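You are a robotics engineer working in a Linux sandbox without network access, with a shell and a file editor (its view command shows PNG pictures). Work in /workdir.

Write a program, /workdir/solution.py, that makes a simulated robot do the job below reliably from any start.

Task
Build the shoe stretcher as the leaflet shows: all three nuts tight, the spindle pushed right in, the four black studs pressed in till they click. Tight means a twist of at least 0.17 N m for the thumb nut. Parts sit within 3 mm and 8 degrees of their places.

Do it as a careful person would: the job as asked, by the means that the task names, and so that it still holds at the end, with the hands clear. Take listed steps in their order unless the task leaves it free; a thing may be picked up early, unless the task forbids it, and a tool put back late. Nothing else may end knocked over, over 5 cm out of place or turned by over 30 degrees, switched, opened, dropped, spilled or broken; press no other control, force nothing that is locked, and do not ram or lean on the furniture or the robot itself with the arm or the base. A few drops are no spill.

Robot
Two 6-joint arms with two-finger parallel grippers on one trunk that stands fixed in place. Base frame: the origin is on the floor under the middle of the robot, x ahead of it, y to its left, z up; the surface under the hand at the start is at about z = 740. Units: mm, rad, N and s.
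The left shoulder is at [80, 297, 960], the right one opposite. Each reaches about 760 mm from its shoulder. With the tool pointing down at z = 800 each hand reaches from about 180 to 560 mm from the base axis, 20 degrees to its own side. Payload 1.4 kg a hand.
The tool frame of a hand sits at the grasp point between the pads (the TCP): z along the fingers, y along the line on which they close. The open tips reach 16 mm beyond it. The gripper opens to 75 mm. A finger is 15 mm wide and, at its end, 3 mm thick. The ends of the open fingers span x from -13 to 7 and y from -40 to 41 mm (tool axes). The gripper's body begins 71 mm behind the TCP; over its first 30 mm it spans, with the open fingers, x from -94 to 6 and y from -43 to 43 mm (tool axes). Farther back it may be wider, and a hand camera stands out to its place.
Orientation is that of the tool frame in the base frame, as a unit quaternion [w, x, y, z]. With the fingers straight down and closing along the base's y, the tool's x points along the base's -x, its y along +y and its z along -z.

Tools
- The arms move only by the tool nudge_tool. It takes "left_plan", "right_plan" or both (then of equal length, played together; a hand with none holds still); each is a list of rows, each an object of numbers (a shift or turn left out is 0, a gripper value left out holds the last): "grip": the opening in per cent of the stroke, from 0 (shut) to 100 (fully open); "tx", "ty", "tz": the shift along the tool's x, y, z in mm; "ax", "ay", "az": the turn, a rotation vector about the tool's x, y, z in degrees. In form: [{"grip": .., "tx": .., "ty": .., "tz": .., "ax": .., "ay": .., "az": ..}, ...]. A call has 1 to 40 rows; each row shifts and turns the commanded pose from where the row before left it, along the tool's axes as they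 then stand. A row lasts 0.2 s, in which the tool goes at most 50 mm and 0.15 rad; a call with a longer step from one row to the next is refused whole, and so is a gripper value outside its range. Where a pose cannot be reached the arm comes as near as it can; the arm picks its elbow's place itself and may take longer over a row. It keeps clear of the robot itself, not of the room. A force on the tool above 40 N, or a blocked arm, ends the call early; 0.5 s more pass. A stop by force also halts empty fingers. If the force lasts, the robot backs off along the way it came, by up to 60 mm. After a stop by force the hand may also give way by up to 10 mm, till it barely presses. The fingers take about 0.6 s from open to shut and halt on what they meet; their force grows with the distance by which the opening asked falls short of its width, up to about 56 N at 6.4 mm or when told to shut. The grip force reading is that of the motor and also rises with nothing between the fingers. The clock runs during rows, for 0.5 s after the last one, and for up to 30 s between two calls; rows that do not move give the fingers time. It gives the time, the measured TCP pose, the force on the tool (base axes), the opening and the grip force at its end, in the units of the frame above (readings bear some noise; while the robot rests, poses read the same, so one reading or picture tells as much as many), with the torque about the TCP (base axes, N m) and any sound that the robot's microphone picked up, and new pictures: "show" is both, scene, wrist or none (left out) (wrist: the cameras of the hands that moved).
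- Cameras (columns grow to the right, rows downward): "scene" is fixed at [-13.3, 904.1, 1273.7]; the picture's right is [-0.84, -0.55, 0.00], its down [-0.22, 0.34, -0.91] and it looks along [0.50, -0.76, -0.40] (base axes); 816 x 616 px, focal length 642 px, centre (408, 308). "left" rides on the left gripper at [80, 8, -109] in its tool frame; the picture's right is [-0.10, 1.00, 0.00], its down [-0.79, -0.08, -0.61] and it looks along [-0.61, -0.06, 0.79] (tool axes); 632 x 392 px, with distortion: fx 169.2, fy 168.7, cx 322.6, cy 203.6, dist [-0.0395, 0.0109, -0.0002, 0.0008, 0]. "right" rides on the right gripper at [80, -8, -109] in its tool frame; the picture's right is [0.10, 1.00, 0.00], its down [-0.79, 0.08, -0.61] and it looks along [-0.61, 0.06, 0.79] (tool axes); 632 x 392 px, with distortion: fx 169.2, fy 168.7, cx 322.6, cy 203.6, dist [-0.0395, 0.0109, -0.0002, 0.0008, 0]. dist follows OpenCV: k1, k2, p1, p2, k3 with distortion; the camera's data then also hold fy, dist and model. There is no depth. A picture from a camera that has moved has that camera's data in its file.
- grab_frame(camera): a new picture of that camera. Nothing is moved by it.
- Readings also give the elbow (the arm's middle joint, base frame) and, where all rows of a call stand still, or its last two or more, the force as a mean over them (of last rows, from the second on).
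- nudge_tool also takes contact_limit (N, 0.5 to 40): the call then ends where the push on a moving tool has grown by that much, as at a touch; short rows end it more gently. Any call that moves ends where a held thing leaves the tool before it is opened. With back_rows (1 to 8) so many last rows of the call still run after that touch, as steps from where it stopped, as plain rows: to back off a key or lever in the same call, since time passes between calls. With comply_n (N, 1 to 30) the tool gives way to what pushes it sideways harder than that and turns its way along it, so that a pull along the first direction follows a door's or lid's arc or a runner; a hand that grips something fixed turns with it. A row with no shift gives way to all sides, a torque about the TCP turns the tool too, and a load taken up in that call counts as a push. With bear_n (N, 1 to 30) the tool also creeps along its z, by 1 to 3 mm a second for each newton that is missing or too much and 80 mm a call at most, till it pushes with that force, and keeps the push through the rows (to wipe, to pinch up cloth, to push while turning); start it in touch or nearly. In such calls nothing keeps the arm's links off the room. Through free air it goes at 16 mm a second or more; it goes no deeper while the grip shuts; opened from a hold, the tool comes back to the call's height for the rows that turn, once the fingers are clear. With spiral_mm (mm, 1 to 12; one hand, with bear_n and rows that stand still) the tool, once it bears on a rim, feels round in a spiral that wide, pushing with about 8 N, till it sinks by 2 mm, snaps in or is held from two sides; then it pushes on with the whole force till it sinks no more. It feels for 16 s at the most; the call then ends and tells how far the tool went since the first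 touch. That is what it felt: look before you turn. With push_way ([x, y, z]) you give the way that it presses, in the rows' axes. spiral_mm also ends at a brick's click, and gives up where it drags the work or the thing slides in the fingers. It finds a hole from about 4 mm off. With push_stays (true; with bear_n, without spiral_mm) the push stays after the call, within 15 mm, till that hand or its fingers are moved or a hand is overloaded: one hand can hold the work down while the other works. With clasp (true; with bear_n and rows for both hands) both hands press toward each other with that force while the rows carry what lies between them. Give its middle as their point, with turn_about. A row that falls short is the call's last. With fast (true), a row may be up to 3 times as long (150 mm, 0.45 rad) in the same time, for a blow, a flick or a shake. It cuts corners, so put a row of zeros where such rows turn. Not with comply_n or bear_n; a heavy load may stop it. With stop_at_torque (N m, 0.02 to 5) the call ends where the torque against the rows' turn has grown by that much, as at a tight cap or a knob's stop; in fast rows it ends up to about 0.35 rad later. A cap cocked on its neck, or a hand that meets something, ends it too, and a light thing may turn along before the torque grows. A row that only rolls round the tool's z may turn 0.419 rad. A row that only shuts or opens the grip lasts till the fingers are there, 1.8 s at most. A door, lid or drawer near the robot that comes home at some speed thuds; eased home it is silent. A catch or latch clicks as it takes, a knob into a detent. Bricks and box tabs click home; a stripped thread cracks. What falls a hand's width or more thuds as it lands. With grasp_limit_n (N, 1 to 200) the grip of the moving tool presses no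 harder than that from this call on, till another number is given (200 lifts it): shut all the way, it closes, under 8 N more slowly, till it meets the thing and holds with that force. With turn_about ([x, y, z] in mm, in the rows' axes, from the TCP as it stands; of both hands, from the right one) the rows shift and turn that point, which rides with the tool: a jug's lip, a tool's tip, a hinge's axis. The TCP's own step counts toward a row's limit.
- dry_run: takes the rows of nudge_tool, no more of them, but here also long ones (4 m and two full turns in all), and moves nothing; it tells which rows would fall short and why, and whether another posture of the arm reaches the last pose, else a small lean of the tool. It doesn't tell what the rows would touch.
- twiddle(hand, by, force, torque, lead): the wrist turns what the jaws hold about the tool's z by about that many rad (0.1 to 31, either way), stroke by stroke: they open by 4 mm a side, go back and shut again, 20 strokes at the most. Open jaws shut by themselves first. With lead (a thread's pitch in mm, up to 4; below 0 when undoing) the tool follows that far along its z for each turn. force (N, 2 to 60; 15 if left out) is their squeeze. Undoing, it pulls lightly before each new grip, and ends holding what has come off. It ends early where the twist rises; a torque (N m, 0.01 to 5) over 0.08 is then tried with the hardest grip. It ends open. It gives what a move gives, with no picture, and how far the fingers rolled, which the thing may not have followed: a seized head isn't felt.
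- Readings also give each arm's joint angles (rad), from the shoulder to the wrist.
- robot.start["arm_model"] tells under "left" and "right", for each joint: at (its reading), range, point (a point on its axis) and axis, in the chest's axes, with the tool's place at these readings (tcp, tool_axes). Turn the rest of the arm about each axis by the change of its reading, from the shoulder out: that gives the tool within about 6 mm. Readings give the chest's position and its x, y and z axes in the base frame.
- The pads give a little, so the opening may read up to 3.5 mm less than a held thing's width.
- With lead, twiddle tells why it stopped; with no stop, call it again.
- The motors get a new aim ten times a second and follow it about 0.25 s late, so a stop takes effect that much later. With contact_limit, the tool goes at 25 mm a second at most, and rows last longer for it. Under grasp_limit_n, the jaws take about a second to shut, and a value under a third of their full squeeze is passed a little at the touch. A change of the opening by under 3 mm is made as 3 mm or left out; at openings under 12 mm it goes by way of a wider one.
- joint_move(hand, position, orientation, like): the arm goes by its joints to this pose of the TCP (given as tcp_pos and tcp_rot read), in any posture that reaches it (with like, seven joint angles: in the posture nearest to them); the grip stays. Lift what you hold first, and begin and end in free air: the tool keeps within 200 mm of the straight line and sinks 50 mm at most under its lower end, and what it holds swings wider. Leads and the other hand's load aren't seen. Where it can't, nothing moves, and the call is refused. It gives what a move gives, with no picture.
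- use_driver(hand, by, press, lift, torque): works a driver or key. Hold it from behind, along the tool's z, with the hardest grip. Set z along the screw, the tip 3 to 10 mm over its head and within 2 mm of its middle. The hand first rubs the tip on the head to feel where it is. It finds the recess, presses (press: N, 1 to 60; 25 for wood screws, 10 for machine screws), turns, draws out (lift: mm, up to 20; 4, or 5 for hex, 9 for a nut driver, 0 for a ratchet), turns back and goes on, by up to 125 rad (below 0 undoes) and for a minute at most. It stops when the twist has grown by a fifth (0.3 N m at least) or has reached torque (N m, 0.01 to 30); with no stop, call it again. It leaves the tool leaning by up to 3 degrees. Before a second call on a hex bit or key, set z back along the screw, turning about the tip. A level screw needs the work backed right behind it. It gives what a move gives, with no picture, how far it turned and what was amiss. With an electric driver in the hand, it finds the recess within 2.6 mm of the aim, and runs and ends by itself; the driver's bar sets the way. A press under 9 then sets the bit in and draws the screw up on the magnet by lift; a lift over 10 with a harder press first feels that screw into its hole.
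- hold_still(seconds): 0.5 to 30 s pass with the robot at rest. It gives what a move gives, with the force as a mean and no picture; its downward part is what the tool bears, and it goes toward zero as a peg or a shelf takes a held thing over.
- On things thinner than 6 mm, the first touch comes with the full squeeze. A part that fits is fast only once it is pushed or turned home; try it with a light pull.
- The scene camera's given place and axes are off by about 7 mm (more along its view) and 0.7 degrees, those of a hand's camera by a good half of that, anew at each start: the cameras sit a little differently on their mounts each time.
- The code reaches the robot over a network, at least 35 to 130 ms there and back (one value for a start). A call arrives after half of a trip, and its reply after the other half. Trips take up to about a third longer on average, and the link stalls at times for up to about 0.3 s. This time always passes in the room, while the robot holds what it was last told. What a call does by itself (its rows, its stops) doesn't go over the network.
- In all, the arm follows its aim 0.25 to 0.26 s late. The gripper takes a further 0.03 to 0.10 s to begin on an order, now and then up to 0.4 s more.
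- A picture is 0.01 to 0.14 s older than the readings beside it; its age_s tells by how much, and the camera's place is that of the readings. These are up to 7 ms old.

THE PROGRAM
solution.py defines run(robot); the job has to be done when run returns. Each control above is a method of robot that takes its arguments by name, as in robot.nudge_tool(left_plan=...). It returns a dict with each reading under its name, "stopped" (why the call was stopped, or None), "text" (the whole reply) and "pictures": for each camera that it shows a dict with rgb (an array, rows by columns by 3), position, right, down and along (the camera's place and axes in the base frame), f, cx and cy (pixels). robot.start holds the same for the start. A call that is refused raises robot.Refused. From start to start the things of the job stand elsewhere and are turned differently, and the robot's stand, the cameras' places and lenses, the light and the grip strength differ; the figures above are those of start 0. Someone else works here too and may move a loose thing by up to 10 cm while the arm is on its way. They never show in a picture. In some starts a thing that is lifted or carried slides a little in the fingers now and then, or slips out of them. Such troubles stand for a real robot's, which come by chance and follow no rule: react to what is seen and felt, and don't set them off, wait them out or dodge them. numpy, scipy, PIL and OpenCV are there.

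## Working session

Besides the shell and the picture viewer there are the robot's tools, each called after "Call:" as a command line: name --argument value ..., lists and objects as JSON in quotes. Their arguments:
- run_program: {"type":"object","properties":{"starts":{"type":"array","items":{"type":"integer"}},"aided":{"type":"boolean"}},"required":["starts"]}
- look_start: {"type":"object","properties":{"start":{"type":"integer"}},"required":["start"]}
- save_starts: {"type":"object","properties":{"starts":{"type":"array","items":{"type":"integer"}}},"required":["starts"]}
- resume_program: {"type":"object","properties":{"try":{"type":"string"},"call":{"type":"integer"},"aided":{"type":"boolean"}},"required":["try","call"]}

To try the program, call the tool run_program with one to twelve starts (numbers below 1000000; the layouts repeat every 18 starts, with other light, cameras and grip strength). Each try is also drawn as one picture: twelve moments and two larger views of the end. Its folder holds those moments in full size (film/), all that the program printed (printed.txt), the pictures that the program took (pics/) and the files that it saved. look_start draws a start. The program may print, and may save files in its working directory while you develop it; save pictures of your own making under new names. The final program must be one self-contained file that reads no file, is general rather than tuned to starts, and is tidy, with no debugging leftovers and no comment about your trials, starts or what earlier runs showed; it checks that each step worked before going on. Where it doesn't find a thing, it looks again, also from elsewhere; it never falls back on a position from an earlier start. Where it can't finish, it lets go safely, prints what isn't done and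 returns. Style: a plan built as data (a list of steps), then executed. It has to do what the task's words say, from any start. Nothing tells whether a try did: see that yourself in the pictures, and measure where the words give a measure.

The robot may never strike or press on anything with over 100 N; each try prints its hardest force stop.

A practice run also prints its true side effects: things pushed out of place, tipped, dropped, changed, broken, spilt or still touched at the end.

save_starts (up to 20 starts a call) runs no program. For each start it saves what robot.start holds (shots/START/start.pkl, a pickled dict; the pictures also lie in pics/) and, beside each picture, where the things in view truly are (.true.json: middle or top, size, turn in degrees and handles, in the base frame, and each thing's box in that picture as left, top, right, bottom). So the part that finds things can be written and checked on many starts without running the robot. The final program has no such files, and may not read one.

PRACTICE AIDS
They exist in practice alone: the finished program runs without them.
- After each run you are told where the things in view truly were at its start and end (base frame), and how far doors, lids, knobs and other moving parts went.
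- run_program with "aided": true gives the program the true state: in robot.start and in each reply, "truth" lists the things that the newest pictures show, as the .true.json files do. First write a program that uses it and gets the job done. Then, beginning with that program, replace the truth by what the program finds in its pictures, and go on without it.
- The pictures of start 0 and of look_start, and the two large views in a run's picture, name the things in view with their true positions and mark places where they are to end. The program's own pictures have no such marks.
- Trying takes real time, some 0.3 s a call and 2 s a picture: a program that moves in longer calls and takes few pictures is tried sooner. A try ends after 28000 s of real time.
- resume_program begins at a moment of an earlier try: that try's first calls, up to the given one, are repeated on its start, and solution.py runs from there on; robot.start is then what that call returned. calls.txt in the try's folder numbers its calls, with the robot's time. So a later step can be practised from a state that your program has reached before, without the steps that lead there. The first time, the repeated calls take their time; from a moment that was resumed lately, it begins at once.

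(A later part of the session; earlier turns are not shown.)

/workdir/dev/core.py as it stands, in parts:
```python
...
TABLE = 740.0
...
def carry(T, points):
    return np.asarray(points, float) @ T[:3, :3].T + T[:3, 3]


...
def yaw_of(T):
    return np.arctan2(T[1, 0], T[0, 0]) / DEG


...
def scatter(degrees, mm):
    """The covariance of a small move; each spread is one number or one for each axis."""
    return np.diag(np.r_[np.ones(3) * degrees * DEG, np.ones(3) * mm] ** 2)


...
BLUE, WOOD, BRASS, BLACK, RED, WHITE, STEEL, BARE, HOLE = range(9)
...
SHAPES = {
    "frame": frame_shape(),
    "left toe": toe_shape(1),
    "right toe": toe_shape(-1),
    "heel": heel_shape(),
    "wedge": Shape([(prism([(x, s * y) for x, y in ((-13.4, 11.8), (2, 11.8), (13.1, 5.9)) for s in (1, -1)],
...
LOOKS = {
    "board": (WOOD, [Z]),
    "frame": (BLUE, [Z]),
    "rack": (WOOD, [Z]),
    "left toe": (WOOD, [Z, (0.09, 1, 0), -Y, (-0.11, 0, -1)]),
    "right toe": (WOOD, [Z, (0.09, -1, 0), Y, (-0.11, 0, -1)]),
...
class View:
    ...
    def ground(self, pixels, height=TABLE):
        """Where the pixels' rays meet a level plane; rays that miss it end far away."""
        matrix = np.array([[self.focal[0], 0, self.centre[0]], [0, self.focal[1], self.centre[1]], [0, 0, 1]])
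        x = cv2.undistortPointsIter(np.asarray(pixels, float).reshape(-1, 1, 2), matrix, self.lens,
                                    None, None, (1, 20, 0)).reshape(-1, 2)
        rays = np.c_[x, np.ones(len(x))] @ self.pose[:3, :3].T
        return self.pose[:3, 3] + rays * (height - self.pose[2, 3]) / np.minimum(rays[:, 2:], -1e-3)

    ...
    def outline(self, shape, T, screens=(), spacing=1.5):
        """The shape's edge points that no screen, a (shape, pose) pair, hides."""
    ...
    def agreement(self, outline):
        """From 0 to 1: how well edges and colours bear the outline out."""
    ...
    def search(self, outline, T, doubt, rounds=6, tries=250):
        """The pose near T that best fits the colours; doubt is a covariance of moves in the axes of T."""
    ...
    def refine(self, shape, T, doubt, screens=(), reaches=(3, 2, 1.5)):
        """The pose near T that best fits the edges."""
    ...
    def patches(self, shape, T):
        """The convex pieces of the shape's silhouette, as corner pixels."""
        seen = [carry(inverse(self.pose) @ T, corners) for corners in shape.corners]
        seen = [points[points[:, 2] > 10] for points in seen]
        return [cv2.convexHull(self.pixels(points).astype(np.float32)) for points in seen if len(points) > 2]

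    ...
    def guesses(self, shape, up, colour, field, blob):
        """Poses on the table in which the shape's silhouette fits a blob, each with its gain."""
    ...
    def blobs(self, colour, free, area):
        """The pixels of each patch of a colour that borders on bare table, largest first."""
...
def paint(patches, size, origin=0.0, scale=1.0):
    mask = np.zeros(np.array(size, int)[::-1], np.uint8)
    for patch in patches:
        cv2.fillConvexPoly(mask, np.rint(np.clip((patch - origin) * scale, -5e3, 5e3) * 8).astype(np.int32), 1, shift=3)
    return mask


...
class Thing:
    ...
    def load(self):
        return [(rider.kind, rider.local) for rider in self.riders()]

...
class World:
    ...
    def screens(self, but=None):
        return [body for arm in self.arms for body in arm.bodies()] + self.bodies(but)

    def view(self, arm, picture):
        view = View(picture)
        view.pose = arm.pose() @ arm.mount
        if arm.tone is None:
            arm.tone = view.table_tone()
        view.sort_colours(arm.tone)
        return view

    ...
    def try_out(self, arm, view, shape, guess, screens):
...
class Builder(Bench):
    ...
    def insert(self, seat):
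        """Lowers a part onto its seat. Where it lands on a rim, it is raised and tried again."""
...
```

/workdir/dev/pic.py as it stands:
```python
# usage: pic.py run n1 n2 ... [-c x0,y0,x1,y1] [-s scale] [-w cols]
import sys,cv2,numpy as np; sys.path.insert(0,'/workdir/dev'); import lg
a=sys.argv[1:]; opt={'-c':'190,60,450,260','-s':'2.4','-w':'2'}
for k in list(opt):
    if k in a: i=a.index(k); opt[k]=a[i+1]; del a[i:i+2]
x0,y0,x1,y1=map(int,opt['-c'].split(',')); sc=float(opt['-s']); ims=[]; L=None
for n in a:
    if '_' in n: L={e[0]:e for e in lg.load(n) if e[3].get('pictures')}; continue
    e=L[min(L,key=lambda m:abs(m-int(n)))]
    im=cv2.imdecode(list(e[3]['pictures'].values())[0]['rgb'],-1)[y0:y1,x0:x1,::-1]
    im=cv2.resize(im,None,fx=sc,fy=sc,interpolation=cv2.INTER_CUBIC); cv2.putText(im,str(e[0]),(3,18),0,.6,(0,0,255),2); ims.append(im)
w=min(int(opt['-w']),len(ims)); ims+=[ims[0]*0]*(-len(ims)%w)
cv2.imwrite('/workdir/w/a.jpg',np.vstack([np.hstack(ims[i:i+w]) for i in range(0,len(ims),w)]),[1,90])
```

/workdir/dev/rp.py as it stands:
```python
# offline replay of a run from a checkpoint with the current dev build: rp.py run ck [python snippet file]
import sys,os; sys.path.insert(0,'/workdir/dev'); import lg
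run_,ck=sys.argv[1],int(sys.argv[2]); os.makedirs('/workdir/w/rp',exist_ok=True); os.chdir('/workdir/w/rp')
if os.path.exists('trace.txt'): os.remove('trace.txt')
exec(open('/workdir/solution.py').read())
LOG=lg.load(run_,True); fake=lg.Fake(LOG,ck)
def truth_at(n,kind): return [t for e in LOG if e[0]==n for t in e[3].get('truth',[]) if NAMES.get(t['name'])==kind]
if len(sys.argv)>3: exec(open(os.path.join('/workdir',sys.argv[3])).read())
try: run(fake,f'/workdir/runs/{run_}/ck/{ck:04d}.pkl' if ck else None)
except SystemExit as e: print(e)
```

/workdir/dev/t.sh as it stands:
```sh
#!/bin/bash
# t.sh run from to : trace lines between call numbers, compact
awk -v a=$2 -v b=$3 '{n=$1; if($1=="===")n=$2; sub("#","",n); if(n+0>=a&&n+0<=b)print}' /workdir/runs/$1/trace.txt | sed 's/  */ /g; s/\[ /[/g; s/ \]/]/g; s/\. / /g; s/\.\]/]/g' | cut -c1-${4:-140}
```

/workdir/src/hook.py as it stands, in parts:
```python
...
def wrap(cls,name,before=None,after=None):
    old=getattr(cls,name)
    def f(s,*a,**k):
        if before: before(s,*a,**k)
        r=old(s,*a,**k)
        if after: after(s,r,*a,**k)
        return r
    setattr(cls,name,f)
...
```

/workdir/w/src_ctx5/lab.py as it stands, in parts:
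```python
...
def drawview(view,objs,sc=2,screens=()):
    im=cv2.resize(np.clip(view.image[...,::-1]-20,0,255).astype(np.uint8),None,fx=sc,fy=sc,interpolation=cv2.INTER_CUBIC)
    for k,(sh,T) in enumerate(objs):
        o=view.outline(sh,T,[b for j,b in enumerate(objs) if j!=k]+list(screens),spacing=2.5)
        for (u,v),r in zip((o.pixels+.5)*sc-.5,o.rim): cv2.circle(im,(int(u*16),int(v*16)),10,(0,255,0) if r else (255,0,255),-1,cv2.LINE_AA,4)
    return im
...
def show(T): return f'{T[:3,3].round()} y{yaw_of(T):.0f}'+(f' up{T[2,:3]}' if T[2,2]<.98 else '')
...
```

View /workdir/w/a.jpg

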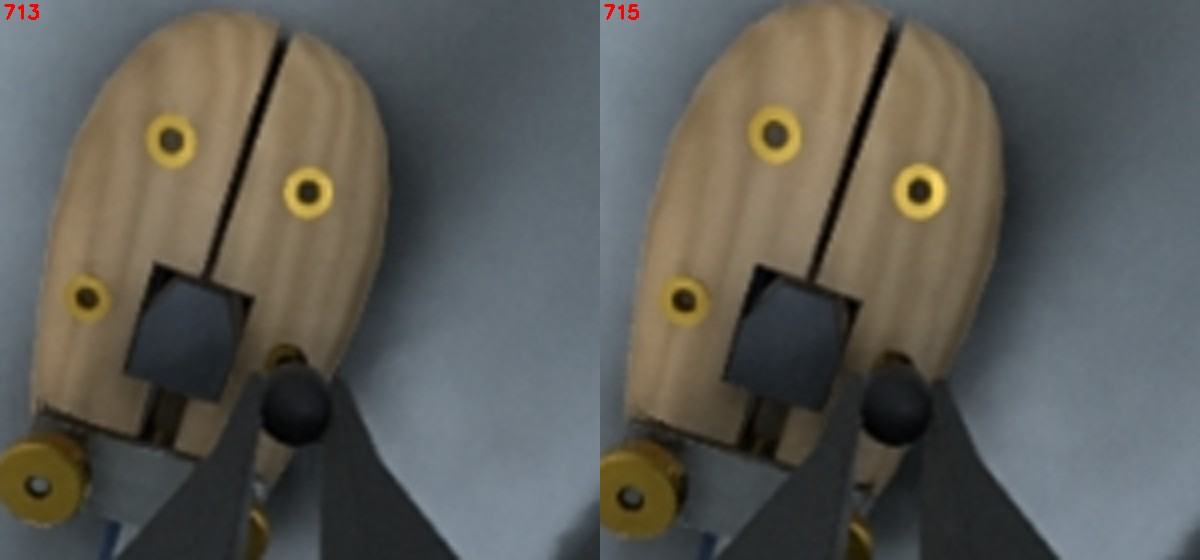

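```bash
cd /workdir; export OMP_NUM_THREADS=1; cat src/p3_see.py; dev/t.sh 021_start2 123 142 130; python dev/pic.py 021_start2 133 136 138 -c 260,110,390,240 -s 3.5 -w 3
```

```text
# ---------------------------------------------------------------- pictures

def sample(image, pixels):
    pixels = pixels.astype(np.float32)
    return cv2.remap(image, pixels[..., 0], pixels[..., 1], cv2.INTER_LINEAR, borderMode=cv2.BORDER_REPLICATE)


def step_up(value, width):
    return 0.5 + 0.5 * np.tanh(value / width)


@dataclass
class Outline:
    """Edge points of a shape in a picture."""
    points: np.ndarray
    pixels: np.ndarray
    normals: np.ndarray
    rim: np.ndarray
    colour: np.ndarray
    weight: np.ndarray


class View:
    """A picture with the pose of its camera."""

    def __init__(self, picture):
        self.focal = np.array([picture["f"], picture.get("fy", picture["f"])])
        self.centre = np.array([picture["cx"], picture["cy"]]) - 0.5
        self.lens = np.array(picture.get("dist", [0] * 5), float)
        self.image = cv2.GaussianBlur(np.asarray(picture["rgb"], np.float32) + 20, (0, 0), 0.5)
        self.size = np.array(self.image.shape[1::-1])
        axes = np.array([picture["right"], picture["down"], picture["along"]]).T
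        self.pose = pose(picture["position"], Rotation.from_matrix(axes).as_matrix())
        self.colours, self.blurred = None, {}

    def pixels(self, seen):
        """Where points given in the camera's axes fall."""
        x = seen[..., :2] / np.maximum(seen[..., 2:], 1e-3)
        r2 = np.minimum((x * x).sum(-1, keepdims=True), 8)
        k1, k2, p1, p2 = self.lens[:4]
        skew = 2 * x[..., :1] * x[..., 1:] * [p1, p2] + (r2 + 2 * x * x) * [p2, p1]
        return (x * (1 + k1 * r2 + k2 * r2 * r2) + skew) * self.focal + self.centre

    def project(self, points):
        return self.pixels(carry(inverse(self.pose), points))

    def inside(self, pixels, margin=3):
        return (pixels > margin).all(-1) & (pixels < self.size - 1 - margin).all(-1)

    def ground(self, pixels, height=TABLE):
        """Where the pixels' rays meet a level plane; rays that miss it end far away."""
        matrix = np.array([[self.focal[0], 0, self.centre[0]], [0, self.focal[1], self.centre[1]], [0, 0, 1]])
        x = cv2.undistortPointsIter(np.asarray(pixels, float).reshape(-1, 1, 2), matrix, self.lens,
                                    None, None, (1, 20, 0)).reshape(-1, 2)
        rays = np.c_[x, np.ones(len(x))] @ self.pose[:3, :3].T
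        return self.pose[:3, 3] + rays * (height - self.pose[2, 3]) / np.minimum(rays[:, 2:], -1e-3)

    def table_tone(self, known=None):
        """The colour of the bare table, as logarithms; a known tone picks the pixels that show it."""
        grid = np.mgrid[10:self.size[0]:12, 10:self.size[1] // 2:6].reshape(2, -1).T
        tones = np.log(self.image[grid[:, 1], grid[:, 0]])
        if known is None:
            ahead = tones[(np.abs(self.ground(grid)[:, :2] - (600, 0)) < (200, 330)).all(1)]
            ahead = ahead[ahead.mean(1) > np.median(ahead.mean(1)) - 0.25]
            known = ahead[np.argsort(ahead[:, 0] - ahead[:, 2])[len(ahead) // 4]]
        bare = (np.ptp(tones - known, axis=1) < 0.06) & (np.abs((tones - known).mean(1)) < 0.35)
        return np.median(tones[bare], 0) if bare.sum() > 100 else known

    def sort_colours(self, tone):
        """Rates every pixel for each material, by how it differs from the table's tone."""
        r, g, b = np.moveaxis(np.log(self.image) - self.table_tone(tone), 2, 0).astype(np.float32)
        warmth, flush, level = r - b, r - 2 * g + b, (r + g + b) / 3
        warm, blue = step_up(warmth - 0.24, 0.08), step_up(-warmth - 0.3, 0.14)
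        red, brass = warm * step_up(flush - 0.2, 0.1), warm * step_up(-flush - 0.24, 0.08)
        bare = step_up(0.055 - np.hypot(warmth, flush), 0.015) * step_up(0.38 - np.abs(level), 0.05)
        lit = cv2.blur(level * bare, (81, 81)) / (cv2.blur(bare, (81, 81)) + 0.02)
        black = step_up(lit - level - 0.22, 0.09) * step_up(0.3 - np.abs(warmth), 0.06)
        maps = {BLUE: blue, WOOD: warm - red - brass, BRASS: brass, BLACK: black, RED: red, STEEL: 1 - warm,
                WHITE: step_up(level - 0.2, 0.08) * step_up(0.08 - np.abs(warmth - 0.14), 0.02), BARE: bare}
        self.colours = np.stack([maps[c] for c in sorted(maps)], -1)

    def soft_colours(self, blur):
        if blur not in self.blurred:
            self.blurred[blur] = cv2.GaussianBlur(self.colours, (0, 0), blur)
        return self.blurred[blur]

    def outline(self, shape, T, screens=(), spacing=1.5):
        """The shape's edge points that no screen, a (shape, pose) pair, hides."""
        eye = self.pose[:3, 3]
        i, rim = shape.visible(carry(inverse(T), eye))
        M = inverse(self.pose) @ T
        seen = carry(M, shape.points[i])
        pixels = self.pixels(seen)
        along = (self.pixels(seen + 0.2 * shape.tangents[i] @ M[:3, :3].T) - pixels) / 0.2
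        normals = unit(along[:, ::-1] * [1, -1])
        outward = shape.face_b[i] + shape.face_a[i] * (shape.colour[i] != HOLE)[:, None]
        normals *= np.sign(((self.pixels(seen + 0.2 * outward @ M[:3, :3].T) - pixels) * normals).sum(1))[:, None]
        weight = shape.lengths[i] * norm(along) / spacing
        keep = (seen[:, 2] > 15) & self.inside(pixels) & (i * 0.618034 % 1 < weight)
        points, middle = carry(T, shape.points[i]), carry(T, shape.middle) - eye
        for screen, S in screens:
            other = carry(S, screen.middle) - eye
            cone = screen.radius / norm(other) + shape.radius / norm(middle)
            if keep.any() and (cone > 0.9 or norm(unit(other) - unit(middle)) < 1.3 * cone):
                back = inverse(S)
                keep[keep] = ~screen.hides(carry(back, eye), carry(back, points[keep]))
        return Outline(points[keep], pixels[keep], normals[keep], rim[keep], shape.colour[i[keep]],
                       np.clip(weight[keep], 1, 2))

    def share_shown(self, shape, T, screens):
        share = self.outline(shape, T, screens).rim.sum() / max(self.outline(shape, T).rim.sum(), 1)
        return share * self.inside(self.project(carry(T, shape.probes))).mean()

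    def edges(self, outline, reach):
        """For each outline point, how far off the picture's nearest edge is and how strong it is."""
        steps = np.arange(-reach - 1, reach + 1.01, 0.5)
        lines = outline.pixels[:, None] + steps[:, None] * outline.normals[:, None]
        aside = outline.normals[:, None, ::-1] * [0.7, -0.7]
        profile = sum(sample(self.image, lines + k * aside) for k in (-1, 0, 1))
        change = (profile[:, 2:] - profile[:, :-2]) / profile.mean(1, keepdims=True)
        level = change.mean(2, keepdims=True)
        slope = np.sqrt(level[..., 0] ** 2 + 1.5 * ((change - level) ** 2).sum(2))
        inner, steps = slope[:, 1:-1], steps[2:-2]
        peaks = (inner >= slope[:, 2:]) & (inner > slope[:, :-2])
        best = np.argmax(peaks * np.sqrt(inner) * np.exp(-0.5 * (steps / (0.8 * reach)) ** 2), axis=1)
        rows = np.arange(len(best))
        a, b, c = (slope[rows, best + k] for k in range(3))
        offset = steps[best] + 0.25 * (a - c) / np.minimum(a - 2 * b + c, -1e-6)
        return np.clip(offset, -reach, reach), b * peaks.any(1)

    def evidence(self, outline, reach, T):
        """Normal equations for the small move, in the axes of T, that lays the outline on the edges."""
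        if len(outline.points) < 6:
            return np.zeros((6, 6)), np.zeros(6)
        offset, strength = self.edges(outline, reach)
        seen = carry(inverse(self.pose), outline.points)
        axes = (inverse(self.pose) @ T)[:3, :3].T
        slide = ((self.pixels(seen + 0.01 * axes[:, None]) - outline.pixels) * outline.normals).sum(2).T / 0.01
        rows = np.c_[np.cross(carry(inverse(T), outline.points), slide), slide]
        weight = outline.weight * np.clip((strength - 0.03) / 0.12, 0, 1) / (1 + (offset / max(reach / 3, 0.5)) ** 2) ** 2
        weight *= np.where(outline.colour == STEEL, 1.2, 2.0) * min(1, 4 / np.sqrt(len(weight)))
        return rows.T @ (rows * weight[:, None]), rows.T @ (weight * offset)

    def agreement(self, outline):
        """From 0 to 1: how well edges and colours bear the outline out."""
        if outline.rim.sum() < 6:
            return 0.0
        offset, strength = self.edges(outline, 2)
        hit = np.clip((strength - 0.03) / 0.05, 0, 1) * np.exp(-0.5 * (offset / 0.55) ** 2)
        spots = np.rint(outline.pixels - 1.3 * outline.normals).astype(int)[outline.rim]
        filled = self.colours[spots[:, 1], spots[:, 0], outline.colour[outline.rim]].mean()
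        return float(np.average(hit, weights=outline.weight * np.where(outline.rim, 1, 0.5)) * min(1, filled / 0.5))

    def support(self, outline):
        """How much of the picture speaks for an outline."""
        return max(self.agreement(outline) - 0.15, 0) * outline.weight.sum()

    def search(self, outline, T, doubt, rounds=6, tries=250):
        """The pose near T that best fits the colours; doubt is a covariance of moves in the axes of T."""
        use = outline.rim & ((outline.colour != STEEL) | (outline.colour[outline.rim] == STEEL).all())
        if use.sum() < 6:
            return T
        points, normals, colour = carry(inverse(T), outline.points[use]), outline.normals[use], outline.colour[use]
        root, M = np.linalg.cholesky(doubt + 1e-10 * np.eye(6)), inverse(self.pose) @ T
        first = np.clip(np.sqrt(np.diag(doubt)[3:].max()) * self.focal[0] / norm(M[:3, 3]), 1, 6)
        mean, width, dice = np.zeros(6), np.ones(6), np.random.default_rng(0)
        for k in range(rounds):
            blur = max(1, round(first * 0.65 ** k))
            draws = mean + dice.normal(size=(tries, 6)) * width
            moves = draws @ root.T
            moved = points @ Rotation.from_rotvec(moves[:, :3]).as_matrix().transpose(0, 2, 1) + moves[:, None, 3:]
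            pixels, colours = self.pixels(carry(M, moved)), self.soft_colours(blur)
            spots = [np.clip(np.rint(pixels + s * blur * normals).astype(int), 0, self.size - 1) for s in (-1.2, 1.2)]
            within, without = (colours[p[..., 1], p[..., 0], colour] for p in spots)
            score = (within - without).mean(1) - 0.003 * (draws ** 2).sum(1)
            best = draws[np.argsort(-score)[:tries // 15]]
            mean, width = best.mean(0), 1.1 * best.std(0) + 0.1 * width
        return T @ nudge(root @ mean)

    def refine(self, shape, T, doubt, screens=(), reaches=(3, 2, 1.5)):
        """The pose near T that best fits the edges."""
        moved = np.zeros(6)
        for reach in reaches:
            H, g = self.evidence(self.outline(shape, T, screens), reach, T)
            step = np.linalg.solve(np.eye(6) + doubt @ H, doubt @ (g + H @ moved)) - moved
            T, moved = T @ nudge(step), moved + step
        return T

    def patches(self, shape, T):
        """The convex pieces of the shape's silhouette, as corner pixels."""
        seen = [carry(inverse(self.pose) @ T, corners) for corners in shape.corners]
        seen = [points[points[:, 2] > 10] for points in seen]
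        return [cv2.convexHull(self.pixels(points).astype(np.float32)) for points in seen if len(points) > 2]

    def chart(self, field, points):
        """The values of a picture's field at places in the room; 0 where they are out of view."""
        seen = carry(inverse(self.pose), points)
        pixels = self.pixels(seen)
        return sample(field, pixels) * (self.inside(pixels) & (seen[..., 2] > 0.35 * norm(seen)))

    def shadow(self, shape, T, height):
        """The convex pieces of the silhouette without its steel pins, cast from the eye onto a level plane."""
        eye = self.pose[:3, 3]
        rays = [carry(T, corners) - eye for corners, colour in zip(shape.corners, shape.colours)
                if colour != STEEL or set(shape.colours) == {STEEL}]
        return [cv2.convexHull((eye + ray * (height - eye[2]) / np.minimum(ray[:, 2:], -1))[:, :2].astype(np.float32))
                for ray in rays]

    def guesses(self, shape, up, colour, field, blob):
        """Poses on the table in which the shape's silhouette fits a blob, each with its gain."""
        rest = shape.lying(up)
        centre = carry(rest, shape.body_centre(colour))
        height, rest = TABLE + centre[2], shift(*-centre[:2]) @ rest
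        spots = self.ground(blob, height)[:, :2]
        low, high = spots.min(0), spots.max(0)
        extent = np.ptp(np.vstack(self.shadow(shape, flat(*spots.mean(0)) @ rest, height)), axis=0).max()
        if not 0.2 < (high - low).max() / extent < 4:
            return
        cell, origin = extent / 40, low - extent
        grid = np.moveaxis(np.indices(((high - origin + extent) / cell).astype(int)[::-1])[::-1], 0, 2) * cell + origin
        window = self.chart(field, np.dstack([grid, np.full(grid.shape[:2], height)]))

        def cover(T):
            gain, share, step = slide(self.shadow(shape, T, height), window, origin, cell)
            return gain, share, shift(*step) @ T

        upright = abs(unit(up) @ (Z if shape.axis is None else shape.axis)) > 0.99
        span = 360 if not upright else 1 if shape.axis is not None else 180 if shape.twofold else 360
        ring = [cover(flat(*spots.mean(0), yaw) @ rest) for yaw in range(0, span, 12)]
        for k, (gain, share, T) in enumerate(ring):
            if share > 0.15 and gain >= max(ring[k - 1][0], ring[(k + 1) % len(ring)][0]):
                for yaws in ((-5, 0, 5), (-2, 0, 2))[:1 + (shape.radius > 100)]:
                    turned = [spin(Z, yaw, carry(T, shape.middle)) @ T for yaw in yaws]
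                    gain, share, T = max(map(cover, turned), key=lambda fit: fit[0])
                if share > 0.45:
                    yield gain, T

    def best_guesses(self, kind, shape, fallen, field, blob):
        colour, ups = LOOKS[kind]
        found = sorted((guess for up in ups[:None if fallen else 1]
                        for guess in self.guesses(shape, up, colour, field, blob)), key=lambda guess: -guess[0])
        return [T for gain, T in found[:12 if fallen else 5] if gain > 0.8 * found[0][0]]

    def blobs(self, colour, free, area):
        """The pixels of each patch of a colour that borders on bare table, largest first."""
        mask = cv2.morphologyEx((self.colours[..., colour] > 0.5) * free, cv2.MORPH_OPEN, np.ones((3, 3)))
        _, labels, stats, middles = cv2.connectedComponentsWithStats(mask)
        outside = cv2.dilate(mask, np.ones((5, 5))) == 0
        for k in 1 + np.argsort(-stats[1:, cv2.CC_STAT_AREA]):
            spot = self.ground(middles[k], TABLE + 12)[0]
            if stats[k, cv2.CC_STAT_AREA] >= 12 and within_reach(spot) and (not area or norm(spot - area[0]) < area[1]):
                around = outside & (cv2.dilate((labels == k).astype(np.uint8), np.ones((11, 11))) > 0)
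                if self.colours[around, BARE].sum() > 0.2 * around.sum():
                    yield np.argwhere(labels == k)[:, ::-1]


def within_reach(spot):
    return spot[0] > 170 and abs(spot[1]) < 650 and min(norm((spot - arm_base(side))[:2]) for side in (1, -1)) < 800


def paint(patches, size, origin=0.0, scale=1.0):
    mask = np.zeros(np.array(size, int)[::-1], np.uint8)
    for patch in patches:
        cv2.fillConvexPoly(mask, np.rint(np.clip((patch - origin) * scale, -5e3, 5e3) * 8).astype(np.int32), 1, shift=3)
    return mask


def slide(patches, window, origin, cell):
    """Slides a silhouette over a charted field: how well it fits at best, the mean under it, and the step to there."""
    corners = np.vstack(patches).reshape(-1, 2)
    low, size = corners.min(0) - 3 * cell, (np.ptp(corners, axis=0) / cell).astype(int) + 8
    if np.any(size[::-1] > window.shape):
        return 0, 0, np.zeros(2)
    inner = paint(patches, 2 * size, low - cell / 4, 2 / cell).astype(np.float32)
    inner = cv2.resize(cv2.erode(inner, None) / 2 + inner / 2, None, fx=0.5, fy=0.5)
    template = inner - (cv2.dilate(inner, np.ones((5, 5))) - cv2.dilate(inner, None))
    _, gain, _, (x, y) = cv2.minMaxLoc(cv2.matchTemplate(window, template, cv2.TM_CCORR))
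    share = (window[y:y + size[1], x:x + size[0]] * inner).sum() / max(inner.sum(), 1)
    return gain / np.abs(template).sum(), share, origin + np.array([x, y]) * cell - low
#123 look l frame:T0.73
#123 choose wedge True 0.70 moved [0.2 0.4 -0.1 0.4 -0.1 0.3]
#123 rests wedge [0.4 -0.1 0.3] frame [318 -13 740] y-82
=== #123 t196 cpu25 fit the bearing 0
#123 plan bearing [234 44 740] y37 right [236 46 776] z[-0.2 -0.2 -1] yaw37 skew0 w20 o44
#127 look r bearing:T0.79
#127 observe ['bearing', 'nut'] False nut0.00 beari0.80 nut0.93 nut0.00
#129 look r bearing:T0.77
#131 grasped bearing F[3 4 -0] Mz-0.02 w19.4 lag[-1.5 -0.1 -1.2] off [0.7 -0.4 0.5]
#133 look r bearing:T0.83 (dz-1 tilt1/0)
#136 look r frame:T0.81 bearing:T0.57 (dz-0 tilt1/1)
#137 F[0 -1 -0] Mz-0.01 w19.4 lag[1 -1.6 0] off [-1.8 -0.6 36.9] yaw98
#138 look r frame:T0.81 bearing:T0.79 (dz-3 tilt15/1)
#139 F[0 -1 1] Mz-0.03 w19.4 lag[-0.3 -1.8 -3] off [5.4 -0.2 32.5] yaw100
#140 F[-1 -1 3] Mz0.02 w19.4 lag[0.5 -1.6 -6.6] off [8.5 5.3 32.1] yaw98
#141 look r frame:T0.82 bearing:T0.84 (dz-6 tilt1/14)
#142 F[-0 -1 1] Mz-0.03 w19.4 lag[-0.5 -2.7 -1.3] off [4 3.8 30.4] yaw96
```

View /workdir/w/a.jpg

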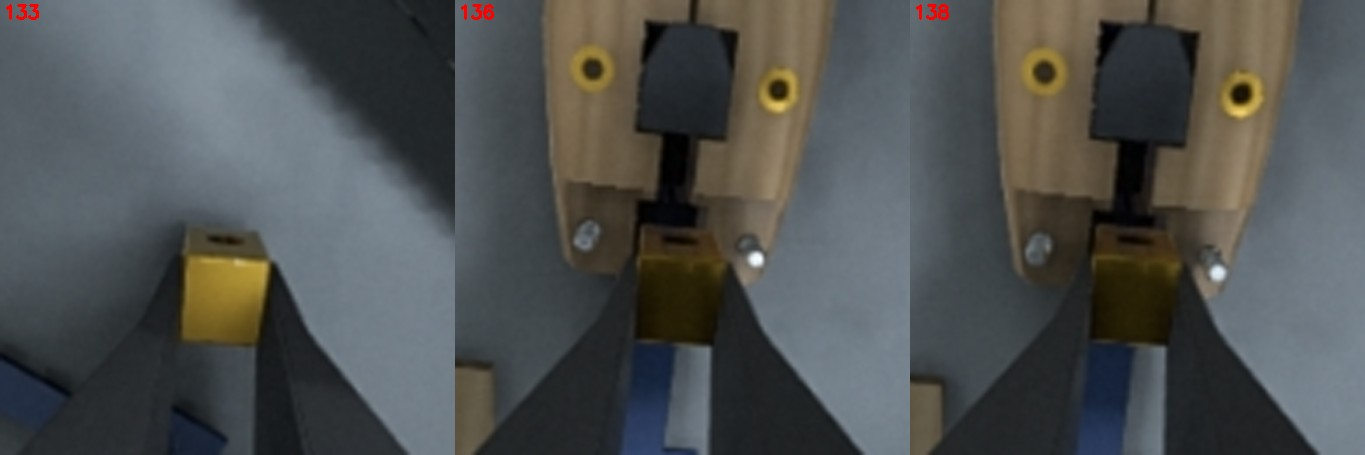

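```bash
cd /workdir; export OMP_NUM_THREADS=1; dev/t.sh 021_start17 66 120 150; ls runs/021_start17/ck runs/021_start17/v | head -40 | tr '\n' ' '; python dev/pic.py 021_start17 88 92 96 100 -c 100,0,530,280 -s 1.5 -w 2
```

```text
#69 look r left toe:T0.84 (dz-0 tilt1/1)
#73 look r left toe:T0.86
#73 plan left toe [519 -262 740] y90 right [520 -320 779] z[-0 -0 -1] yaw-90 skew0 w22 o46
#77 look r left toe:T0.86
#79 look r left toe:T0.86
#81 grasped left toe F[1 1 3] Mz0.00 w21.8 lag[-1.6 -1.9 -3.2] off [0.2 0.7 -1.5]
#83 look r left toe:T0.86 (dz0 tilt4/4)
#85 nudge_tool stopped in row 30 (right hand): the held thing left the tool; the commanded pose is now the measured one
#85 LOST left toe [409 -129 793] y-122
#85 SETBACK the left toe slipped out
=== #85 t149 cpu19 fit the left toe block 1
#90 observe ['heel', 'left toe'] False heel0.88
#90 observe ['left toe'] True 
#94 observe ['heel', 'left toe'] False heel0.00
#94 observe ['left toe'] True 
#97 observe ['heel', 'left toe'] False heel0.00
#97 observe ['left toe'] True 
#100 observe ['heel', 'left toe'] False heel0.00
#100 observe ['left toe'] True 
#103 observe ['heel', 'left toe'] False heel0.00
#103 observe ['left toe'] True 
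#107 observe ['heel', 'left toe'] False heel0.84
#107 observe ['left toe'] True 
#111 observe ['heel', 'left toe'] False heel0.00
#111 observe ['left toe'] True 
#114 observe ['heel', 'left toe'] False heel0.00
#114 observe ['left toe'] True 
#116 observe ['heel', 'left toe'] False heel0.00
#116 observe ['left toe'] True 
#118 observe ['heel', 'left toe'] False heel0.00
#118 observe ['left toe'] True 
#120 observe ['heel', 'left toe'] False heel0.77
#120 observe ['left toe'] True 
runs/021_start17/ck: 0000.pkl 0014.pkl 0030.pkl 0055.pkl 0085.pkl 0144.pkl 0202.pkl 0261.pkl 0319.pkl  runs/021_start17/v: 0034.jpg 0090.jpg 0094.jpg 0097.jpg 0100.jpg 0103.jpg 0107.jpg 0111.jpg 0114.jpg 0116.jpg 0118.jpg 0120.jpg 0123.jpg 0125.jpg 0128.jpg 0131.jpg 0133.jpg 0136.jpg 0140.jpg 0142.jpg 0144.jpg 0149.jpg 0152.jpg 0155.jpg 0158.jpg 0162.jpg 0166.jpg 0169.jpg 
```

View /workdir/w/a.jpg

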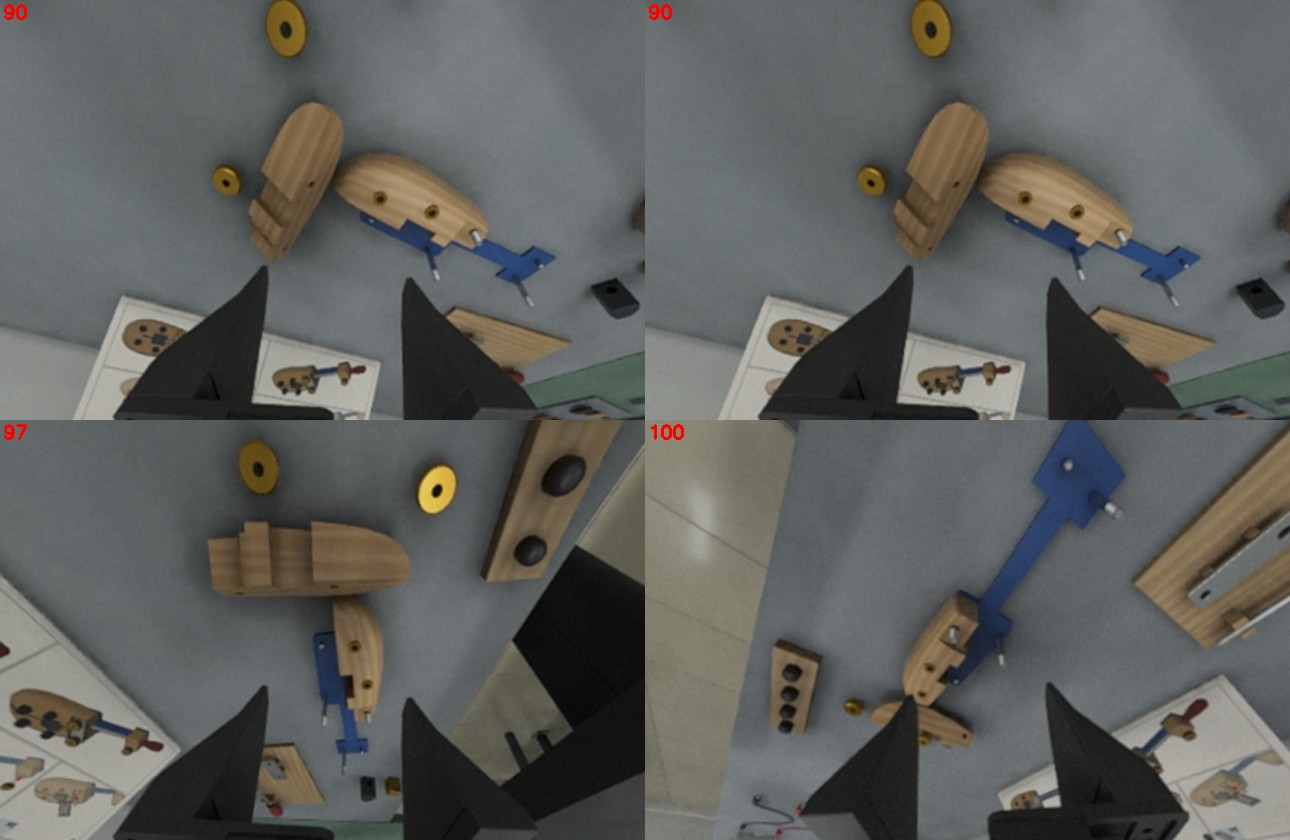

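```bash
cd /workdir; export OMP_NUM_THREADS=1; cat > w/s1.py <<'E'
def _ob(w,arm,view,kinds,fallen=False,area=None):
    n=arm.robot.n
    if fallen and n in (90,94,97):
        print(n,truth_at(n,'left toe'))
        shape=SHAPES['left toe']; screens=w.screens()
        field=view.colours[...,WOOD]+0.9*view.colours[...,BRASS]; field=2*field-1
        free=1-cv2.dilate(paint([p for body in screens for p in view.patches(*body)],view.size),None)
        for blob in view.blobs(WOOD,free,area):
            print(' blob',len(blob),view.ground(blob.mean(0)))
            for up in LOOKS['left toe'][1]:
                for g,T in sorted(view.guesses(shape,up,WOOD,field*free,blob),key=lambda x:-x[0])[:2]:
                    s,S=w.try_out(arm,view,shape,T,screens)
                    d=scatter(12,5); S2=view.refine(shape,view.search(view.outline(shape,T,screens),T,d,8,400),d,screens,(4,3,2,1.5,1.5))
                    print('  ',np.round(up,2),'gain%.2f'%g,'s%.2f'%s,show(T),'wide %.2f'%view.agreement(view.outline(shape,S2,screens)),S2[2,:3].round(2).tolist(),'low%.1f'%(carry(S2,shape.vertices)[:,2].min()-TABLE))
                    if len(blob)>1000 and up[1]==-1: cv2.imwrite('v/fit%d_%.0f.jpg'%(n,yaw_of(T)),drawview(view,[(shape,S2)],3,[]))
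    if n>97: raise SystemExit
wrap(World,'observe',before=_ob)
E
python dev/rp.py 021_start17 85 w/s1.py 2>&1 | head -70; ls w/rp/v | grep fit; python - <<'E'
import sys; sys.path.insert(0,'/workdir/dev'); import lg
L=lg.load('021_start17'); print(L[85][3]['text']); print(len(L[85][2]['right_plan']))
E
```

```text
90 [{'name': 'left toe block', 'centre': [439.0, -155.0, 758.0], 'size': [132.0, 41.0, 37.0], 'yaw': -176.0, 'tilt': 128, 'foot_top_z': [730.0, 786.0]}]
 blob 3967 [[ 429.3 -160.6  740. ]]
   [0. 0. 1.] gain0.82 s0.25 [ 434. -162.  740.] y-173 wide 0.29 [0.12, 0.25, 0.96] low-4.6
   [0. 0. 1.] gain0.78 s0.16 [ 443. -158.  740.] y12 wide 0.19 [0.03, 0.14, 0.99] low3.3
   [0.1 1.  0. ] gain0.84 s0.33 [ 441. -147.  761.] y-0 up[ 0.1  1.  -0. ] wide 0.31 [0.01, 0.92, 0.39] low7.2
   [0.1 1.  0. ] gain0.75 s0.35 [ 433. -174.  761.] y-178 up[ 0.1  1.  -0. ] wide 0.35 [0.07, 0.99, 0.09] low0.0
   [-0. -1. -0.] gain0.81 s0.23 [ 424. -148.  760.] y-173 up[ 0. -1.  0.] wide 0.24 [0.0, -0.99, -0.12] low-2.4
   [-0. -1. -0.] gain0.73 s0.22 [ 439. -175.  760.] y7 up[ 0. -1.  0.] wide 0.29 [-0.26, -0.94, 0.22] low2.5
   [-0.1  0.  -1. ] gain0.86 s0.32 [ 436. -163.  774.] y-0 up[-0.1  0.  -1. ] wide 0.32 [-0.19, 0.09, -0.98] low0.3
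   [-0.1  0.  -1. ] gain0.76 s0.24 [ 426. -162.  774.] y180 up[-0.1  0.  -1. ] wide 0.26 [-0.1, -0.19, -0.98] low4.0
94 [{'name': 'left toe block', 'centre': [439.0, -155.0, 758.0], 'size': [132.0, 41.0, 37.0], 'yaw': -176.0, 'tilt': 128, 'foot_top_z': [730.0, 786.0]}]
 blob 2348 [[ 437.4 -176.8  740. ]]
   [0. 0. 1.] gain0.73 s0.22 [ 433. -168.  740.] y-168 wide 0.23 [0.06, 0.02, 1.0] low-4.7
   [0. 0. 1.] gain0.70 s0.26 [ 438. -161.  740.] y7 wide 0.34 [0.15, 0.09, 0.98] low-13.1
   [0.1 1.  0. ] gain0.74 s0.27 [ 434. -148.  761.] y7 up[ 0.1  1.  -0. ] wide 0.32 [0.12, 0.98, 0.19] low-2.8
   [0.1 1.  0. ] gain0.68 s0.24 [ 437. -176.  761.] y-178 up[ 0.1  1.  -0. ] wide 0.36 [0.04, 0.91, -0.41] low-9.9
   [-0. -1. -0.] gain0.73 s0.19 [ 437. -169.  760.] y12 up[ 0. -1.  0.] wide 0.22 [-0.16, -0.94, -0.29] low-9.5
   [-0. -1. -0.] gain0.68 s0.21 [ 428. -144.  760.] y-175 up[ 0. -1.  0.] wide 0.49 [-0.02, -0.78, -0.63] low-4.0
   [-0.1  0.  -1. ] gain0.76 s0.33 [ 428. -156.  774.] y-173 up[-0.1  0.  -1. ] wide 0.40 [-0.1, -0.17, -0.98] low-6.4
   [-0.1  0.  -1. ] gain0.70 s0.19 [ 437. -162.  774.] y-0 up[-0.1  0.  -1. ] wide 0.31 [-0.2, -0.51, -0.83] low-1.5
97 [{'name': 'left toe block', 'centre': [439.0, -155.0, 758.0], 'size': [132.0, 41.0, 37.0], 'yaw': -176.0, 'tilt': 128, 'foot_top_z': [730.0, 786.0]}]
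 blob 5633 [[ 434.7 -155.8  740. ]]
   [0. 0. 1.] gain0.81 s0.15 [ 430. -163.  740.] y-175 wide 0.23 [-0.05, 0.4, 0.92] low-11.9
   [0. 0. 1.] gain0.79 s0.19 [ 433. -155.  740.] y7 wide 0.21 [0.02, -0.33, 0.94] low-7.6
   [0.1 1.  0. ] gain0.85 s0.36 [ 439. -144.  761.] y-0 up[ 0.1  1.  -0. ] wide 0.37 [0.14, 0.99, -0.06] low-4.3
   [0.1 1.  0. ] gain0.81 s0.24 [ 431. -176.  761.] y-178 up[ 0.1  1.  -0. ] wide 0.24 [0.04, 0.98, -0.21] low-4.6
   [-0. -1. -0.] gain0.89 s0.25 [ 426. -150.  760.] y-173 up[ 0. -1.  0.] wide 0.27 [0.01, -1.0, 0.1] low1.7
   [-0. -1. -0.] gain0.81 s0.18 [ 434. -178.  760.] y5 up[ 0. -1.  0.] wide 0.18 [-0.05, -1.0, -0.03] low-2.2
   [-0.1  0.  -1. ] gain0.86 s0.41 [ 433. -165.  774.] y-0 up[-0.1  0.  -1. ] wide 0.41 [-0.02, 0.03, -1.0] low-0.6
   [-0.1  0.  -1. ] gain0.80 s0.16 [ 426. -160.  774.] y180 up[-0.1  0.  -1. ] wide 0.28 [-0.33, -0.13, -0.93] low-15.1

fit90_-173.jpg
fit90_7.jpg
fit94_-175.jpg
fit94_12.jpg
fit97_-173.jpg
fit97_5.jpg
t: 149.3
left_tcp_pos: [224.2, 504.2, 950.6]
left_tcp_rot: [-0.009, -0.344, 0.939, 0.01]
left_force: [0.4, -0.1, -0.8]
left_ft_torque: [0.04, 0.01, -0.01]
left_gripper_width: 67.3
left_gripper_force: 0.0
left_joint angles: [-0.852, 0.14, 0.0, 1.794, 1.215, 1.597, -0.148]
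left_elbow: [97.1, 342.9, 1221.0]
right_tcp_pos: [444.9, -68.3, 834.2]
right_tcp_rot: [0.037, -0.524, 0.851, 0.001]
right_force: [2.2, 2.4, -0.6]
right_ft_torque: [0.01, 0.05, -0.04]
right_gripper_width: 0.0
right_gripper_force: 41.4
right_joint angles: [0.59, 0.874, 0.0, 1.147, 1.047, 1.571, -0.513]
right_elbow: [245.0, -176.0, 1129.1]
right joints allow a turn about the tool's z of: [2.618, -1.571]
chest position: [0.2, 0.0, 959.9]
chest axes: [[1.0, 0.0, 0.0], [0.0, 1.0, 0.0], [0.0, 0.0, 1.0]]
stopped in row 30 (right hand): the held thing left the tool; the commanded pose is now the measured one
38
```

```bash
cd /workdir; export OMP_NUM_THREADS=1; ls w | tr '\n' ' ' | cut -c1-1500; python - <<'E'
import cv2,numpy as np,sys
sys.path.insert(0,'dev'); import lg
a=cv2.imread('start0/pics/000_scene.png'); print(a.shape)
L={e[0]:e for e in lg.load('021_start2') if e[3].get('pictures')}
ims=[cv2.resize(cv2.imdecode(list(L[n][3]['pictures'].values())[0]['rgb'],-1)[0:260,200:440,::-1],None,fx=2.5,fy=2.5,interpolation=cv2.INTER_CUBIC) for n in (696,700)]
cv2.imwrite('w/a.jpg',np.hstack(ims))
E
ls runs/004_start2 runs/004_start2/pics | head -30 | tr '\n' ' '
```

```text
a.jpg a.png a.txt all0.png all1.png b.png b.txt ba003.pkl ck core_old.py cover.py drift.py drift2.py layouts.txt leaf.png m0.png m1.png m10.png m11.png m2.png m3.png m4.png m5.png m6.png m7.png m8.png m9.png n1.txt n2.txt o2.txt old.txt q.py rp rp2 rp2.py s1.py s2.py site0.pkl site1.pkl site10.pkl site11.pkl site2.pkl site3.pkl site4.pkl site5.pkl site6.pkl site7.pkl site8.pkl site9.pkl src_ctx5 v x.py 
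(616, 816, 3)
runs/004_start2: calls.txt film film.png log.pkl pics printed.txt solution.py  runs/004_start2/pics: 000_left.json 000_left.png 000_right.json 000_right.png 000_scene.json 000_scene.png 003_left.json 003_left.png 005_left.json 005_left.png 006_left.json 006_left.png 007_left.json 007_left.png 008_left.json 008_left.png 009_left.json 009_left.png 011_left.json 011_left.png 
```

View /workdir/w/a.jpg

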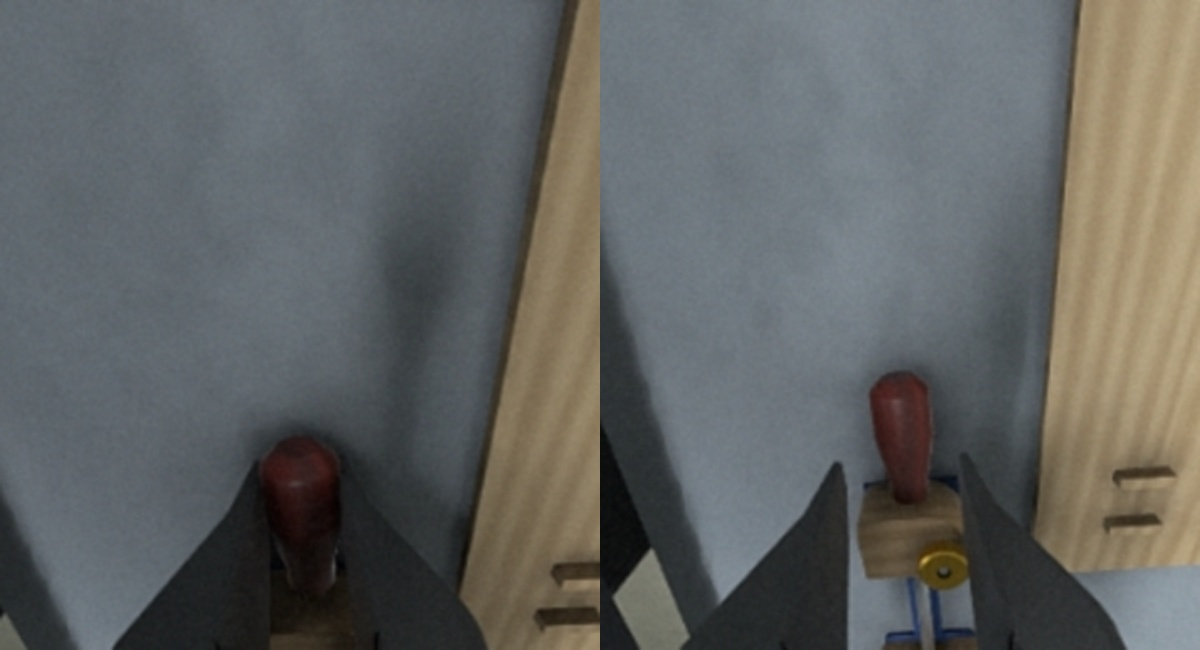

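```bash
cd /workdir; cp -r src w/src_ctx6; cat src/p0_head.py | sed -n 1,110p; cat src/p5_site.py | head -40; cat src/lab.py
```

```text
"""Builds the shoe stretcher.

The wrist cameras find the parts by fitting outline models to their pictures. The same fits
calibrate the arms and show how a part lies in the fingers. PLAN, at the end of the file, lists
the steps of the leaflet; each step is carried out, checked and, if need be, repeated.
Units are mm and rad; a pose is a 4x4 matrix.
"""
import contextlib
import copy
import itertools
from dataclasses import dataclass
from functools import cached_property

import cv2
import numpy as np
from scipy.interpolate import PchipInterpolator
from scipy.spatial import ConvexHull, HalfspaceIntersection
from scipy.spatial.transform import Rotation

TABLE = 740.0
DEG = np.pi / 180
X, Y, Z = np.eye(3)


class Trouble(Exception):
    """A step did not go as intended and has to be begun again."""


# ---------------------------------------------------------------- poses

def unit(v):
    v = np.asarray(v, float)
    return v / np.maximum(np.linalg.norm(v, axis=-1, keepdims=True), 1e-12)


def norm(v):
    return np.linalg.norm(v, axis=-1)


def pose(place=(0, 0, 0), turn=None):
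    """The pose at a place, turned by a rotation vector or matrix."""
    T = np.eye(4)
    T[:3, 3] = place
    if turn is not None:
        turn = np.asarray(turn, float)
        T[:3, :3] = turn if turn.ndim == 2 else cv2.Rodrigues(turn)[0]
    return T


def shift(x=0.0, y=0.0, z=0.0):
    return pose((x, y, z))


def spin(axis, degrees, about=(0, 0, 0)):
    """A turn about an axis through a point."""
    T = pose(turn=np.asarray(axis) * degrees * DEG)
    T[:3, 3] = about - T[:3, :3] @ about
    return T


def flat(x, y, yaw=0.0, z=TABLE):
    return pose((x, y, z), Z * yaw * DEG)


def inverse(T):
    return pose(-T[:3, :3].T @ T[:3, 3], T[:3, :3].T)


def carry(T, points):
    return np.asarray(points, float) @ T[:3, :3].T + T[:3, 3]


def turn_of(T):
    return Rotation.from_matrix(T[:3, :3]).as_rotvec()


def yaw_of(T):
    return np.arctan2(T[1, 0], T[0, 0]) / DEG


def gap_between(A, B):
    """Distance in mm and angle in degrees between two poses."""
    return norm(A[:3, 3] - B[:3, 3]), norm(turn_of(inverse(A) @ B)) / DEG


def blend(A, B, share):
    T = A @ pose(turn=turn_of(inverse(A) @ B) * share)
    T[:3, 3] = A[:3, 3] + (B[:3, 3] - A[:3, 3]) * share
    return T


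def nudge(move):
    """The pose of a small move, given as (turn, shift)."""
    return pose(move[3:], move[:3])


def move_of(T):
    return np.r_[turn_of(T), T[:3, 3]]


def scatter(degrees, mm):
    """The covariance of a small move; each spread is one number or one for each axis."""
    return np.diag(np.r_[np.ones(3) * degrees * DEG, np.ones(3) * mm] ** 2)


def twist_map(T):
    """Maps a small (turn, shift) in the axes of T to one about the base origin."""
    M = np.kron(np.eye(2), T[:3, :3])
    M[3:, :3] = np.cross(T[:3, 3], T[:3, :3].T).T
    return M


# ---------------------------------------------------------------- the table as a map

CELL, MAP_CORNER, MAP_SIZE = 2.5, np.array([-150.0, -850.0]), np.array([520, 680])
MAP_POINTS = np.moveaxis(np.indices(MAP_SIZE), 0, 2) * CELL + MAP_CORNER
PLATFORM_EDGE, PLATFORM_TOP = 172, 878


def lookup(chart, points):
    cells = np.clip(np.rint((points[..., :2] - MAP_CORNER) / CELL).astype(int), 0, MAP_SIZE - 1)
    return chart[cells[..., 0], cells[..., 1]]


def widen(chart, mm):
    size = 2 * round(mm / CELL) + 1
    return cv2.dilate(chart, cv2.getStructuringElement(cv2.MORPH_ELLIPSE, (size, size)))


def room_in(mask):
    """For each cell of a mask, the distance to its border."""
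    return cv2.distanceTransform(mask.astype(np.uint8), cv2.DIST_L2, 5) * CELL


def relief(bodies):
    """The height of whatever is uppermost in each cell: the table, the robot's stand or one of the bodies."""
    chart = np.where(MAP_POINTS[..., 0] < PLATFORM_EDGE, PLATFORM_TOP, TABLE).astype(np.float32)
    for shape, T in bodies:
        for corners, planes in zip(shape.corners, shape.planes):
            cells = (carry(T, corners)[:, :2] - MAP_CORNER) / CELL
            window = tuple(slice(max(int(a), 0), max(int(b) + 2, 0)) for a, b in zip(cells.min(0), cells.max(0)))
            a, b, c, d = (planes @ inverse(T)).T
            depth = -(MAP_POINTS[window] @ [a, b] + d) + 0.4 * CELL * np.hypot(a, b)
            top = np.where(c > 0, depth / np.maximum(c, 1e-6), np.inf).min(2)
            bottom = np.where(c <= 0, depth / np.minimum(c, -1e-6), -np.inf).max(2)
            chart[window] = np.maximum(chart[window], np.where(top > bottom, top, TABLE))
    return chart


def chart_colour(views, colour):
import pickle, time, os, io, sys
np.set_printoptions(precision=1,suppress=True,linewidth=200)
NAMES={'stretcher frame':'frame','heel block':'heel','wedge':'wedge','brass bearing':'bearing','link plate':'link','thumb nut':'nut','pressure stud':'stud','spindle board':'board','plug block':'rack','spindle':'spindle','left toe block':'left toe','right toe block':'right toe'}
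def truepose(t):
    k=NAMES[t['name']]; x,y,z=t['centre']
    return flat(x,y,t['yaw'],764. if k=='spindle' else t['foot_top_z'][0])
def drawview(view,objs,sc=2,screens=()):
    im=cv2.resize(np.clip(view.image[...,::-1]-20,0,255).astype(np.uint8),None,fx=sc,fy=sc,interpolation=cv2.INTER_CUBIC)
    for k,(sh,T) in enumerate(objs):
        o=view.outline(sh,T,[b for j,b in enumerate(objs) if j!=k]+list(screens),spacing=2.5)
        for (u,v),r in zip((o.pixels+.5)*sc-.5,o.rim): cv2.circle(im,(int(u*16),int(v*16)),10,(0,255,0) if r else (255,0,255),-1,cv2.LINE_AA,4)
    return im
def seed(world,truth):
    for t in truth:
        k=NAMES.get(t['name'])
        if k and not any(u.kind==k and norm(u.pose()[:2,3]-t['centre'][:2])<12 for u in world.things):
            T=truepose(t); d=on_table(T,.6,1.)
            if k in('spindle','link','stud'): d=d+scatter(.3,.3)
            Thing(world,k,T,d)
def show(T): return f'{T[:3,3].round()} y{yaw_of(T):.0f}'+(f' up{T[2,:3]}' if T[2,2]<.98 else '')
def showtool(T): return f'{T[:3,3].round()} z{T[:3,2]} yaw{yaw_of(T@DOWN):.0f}'
```

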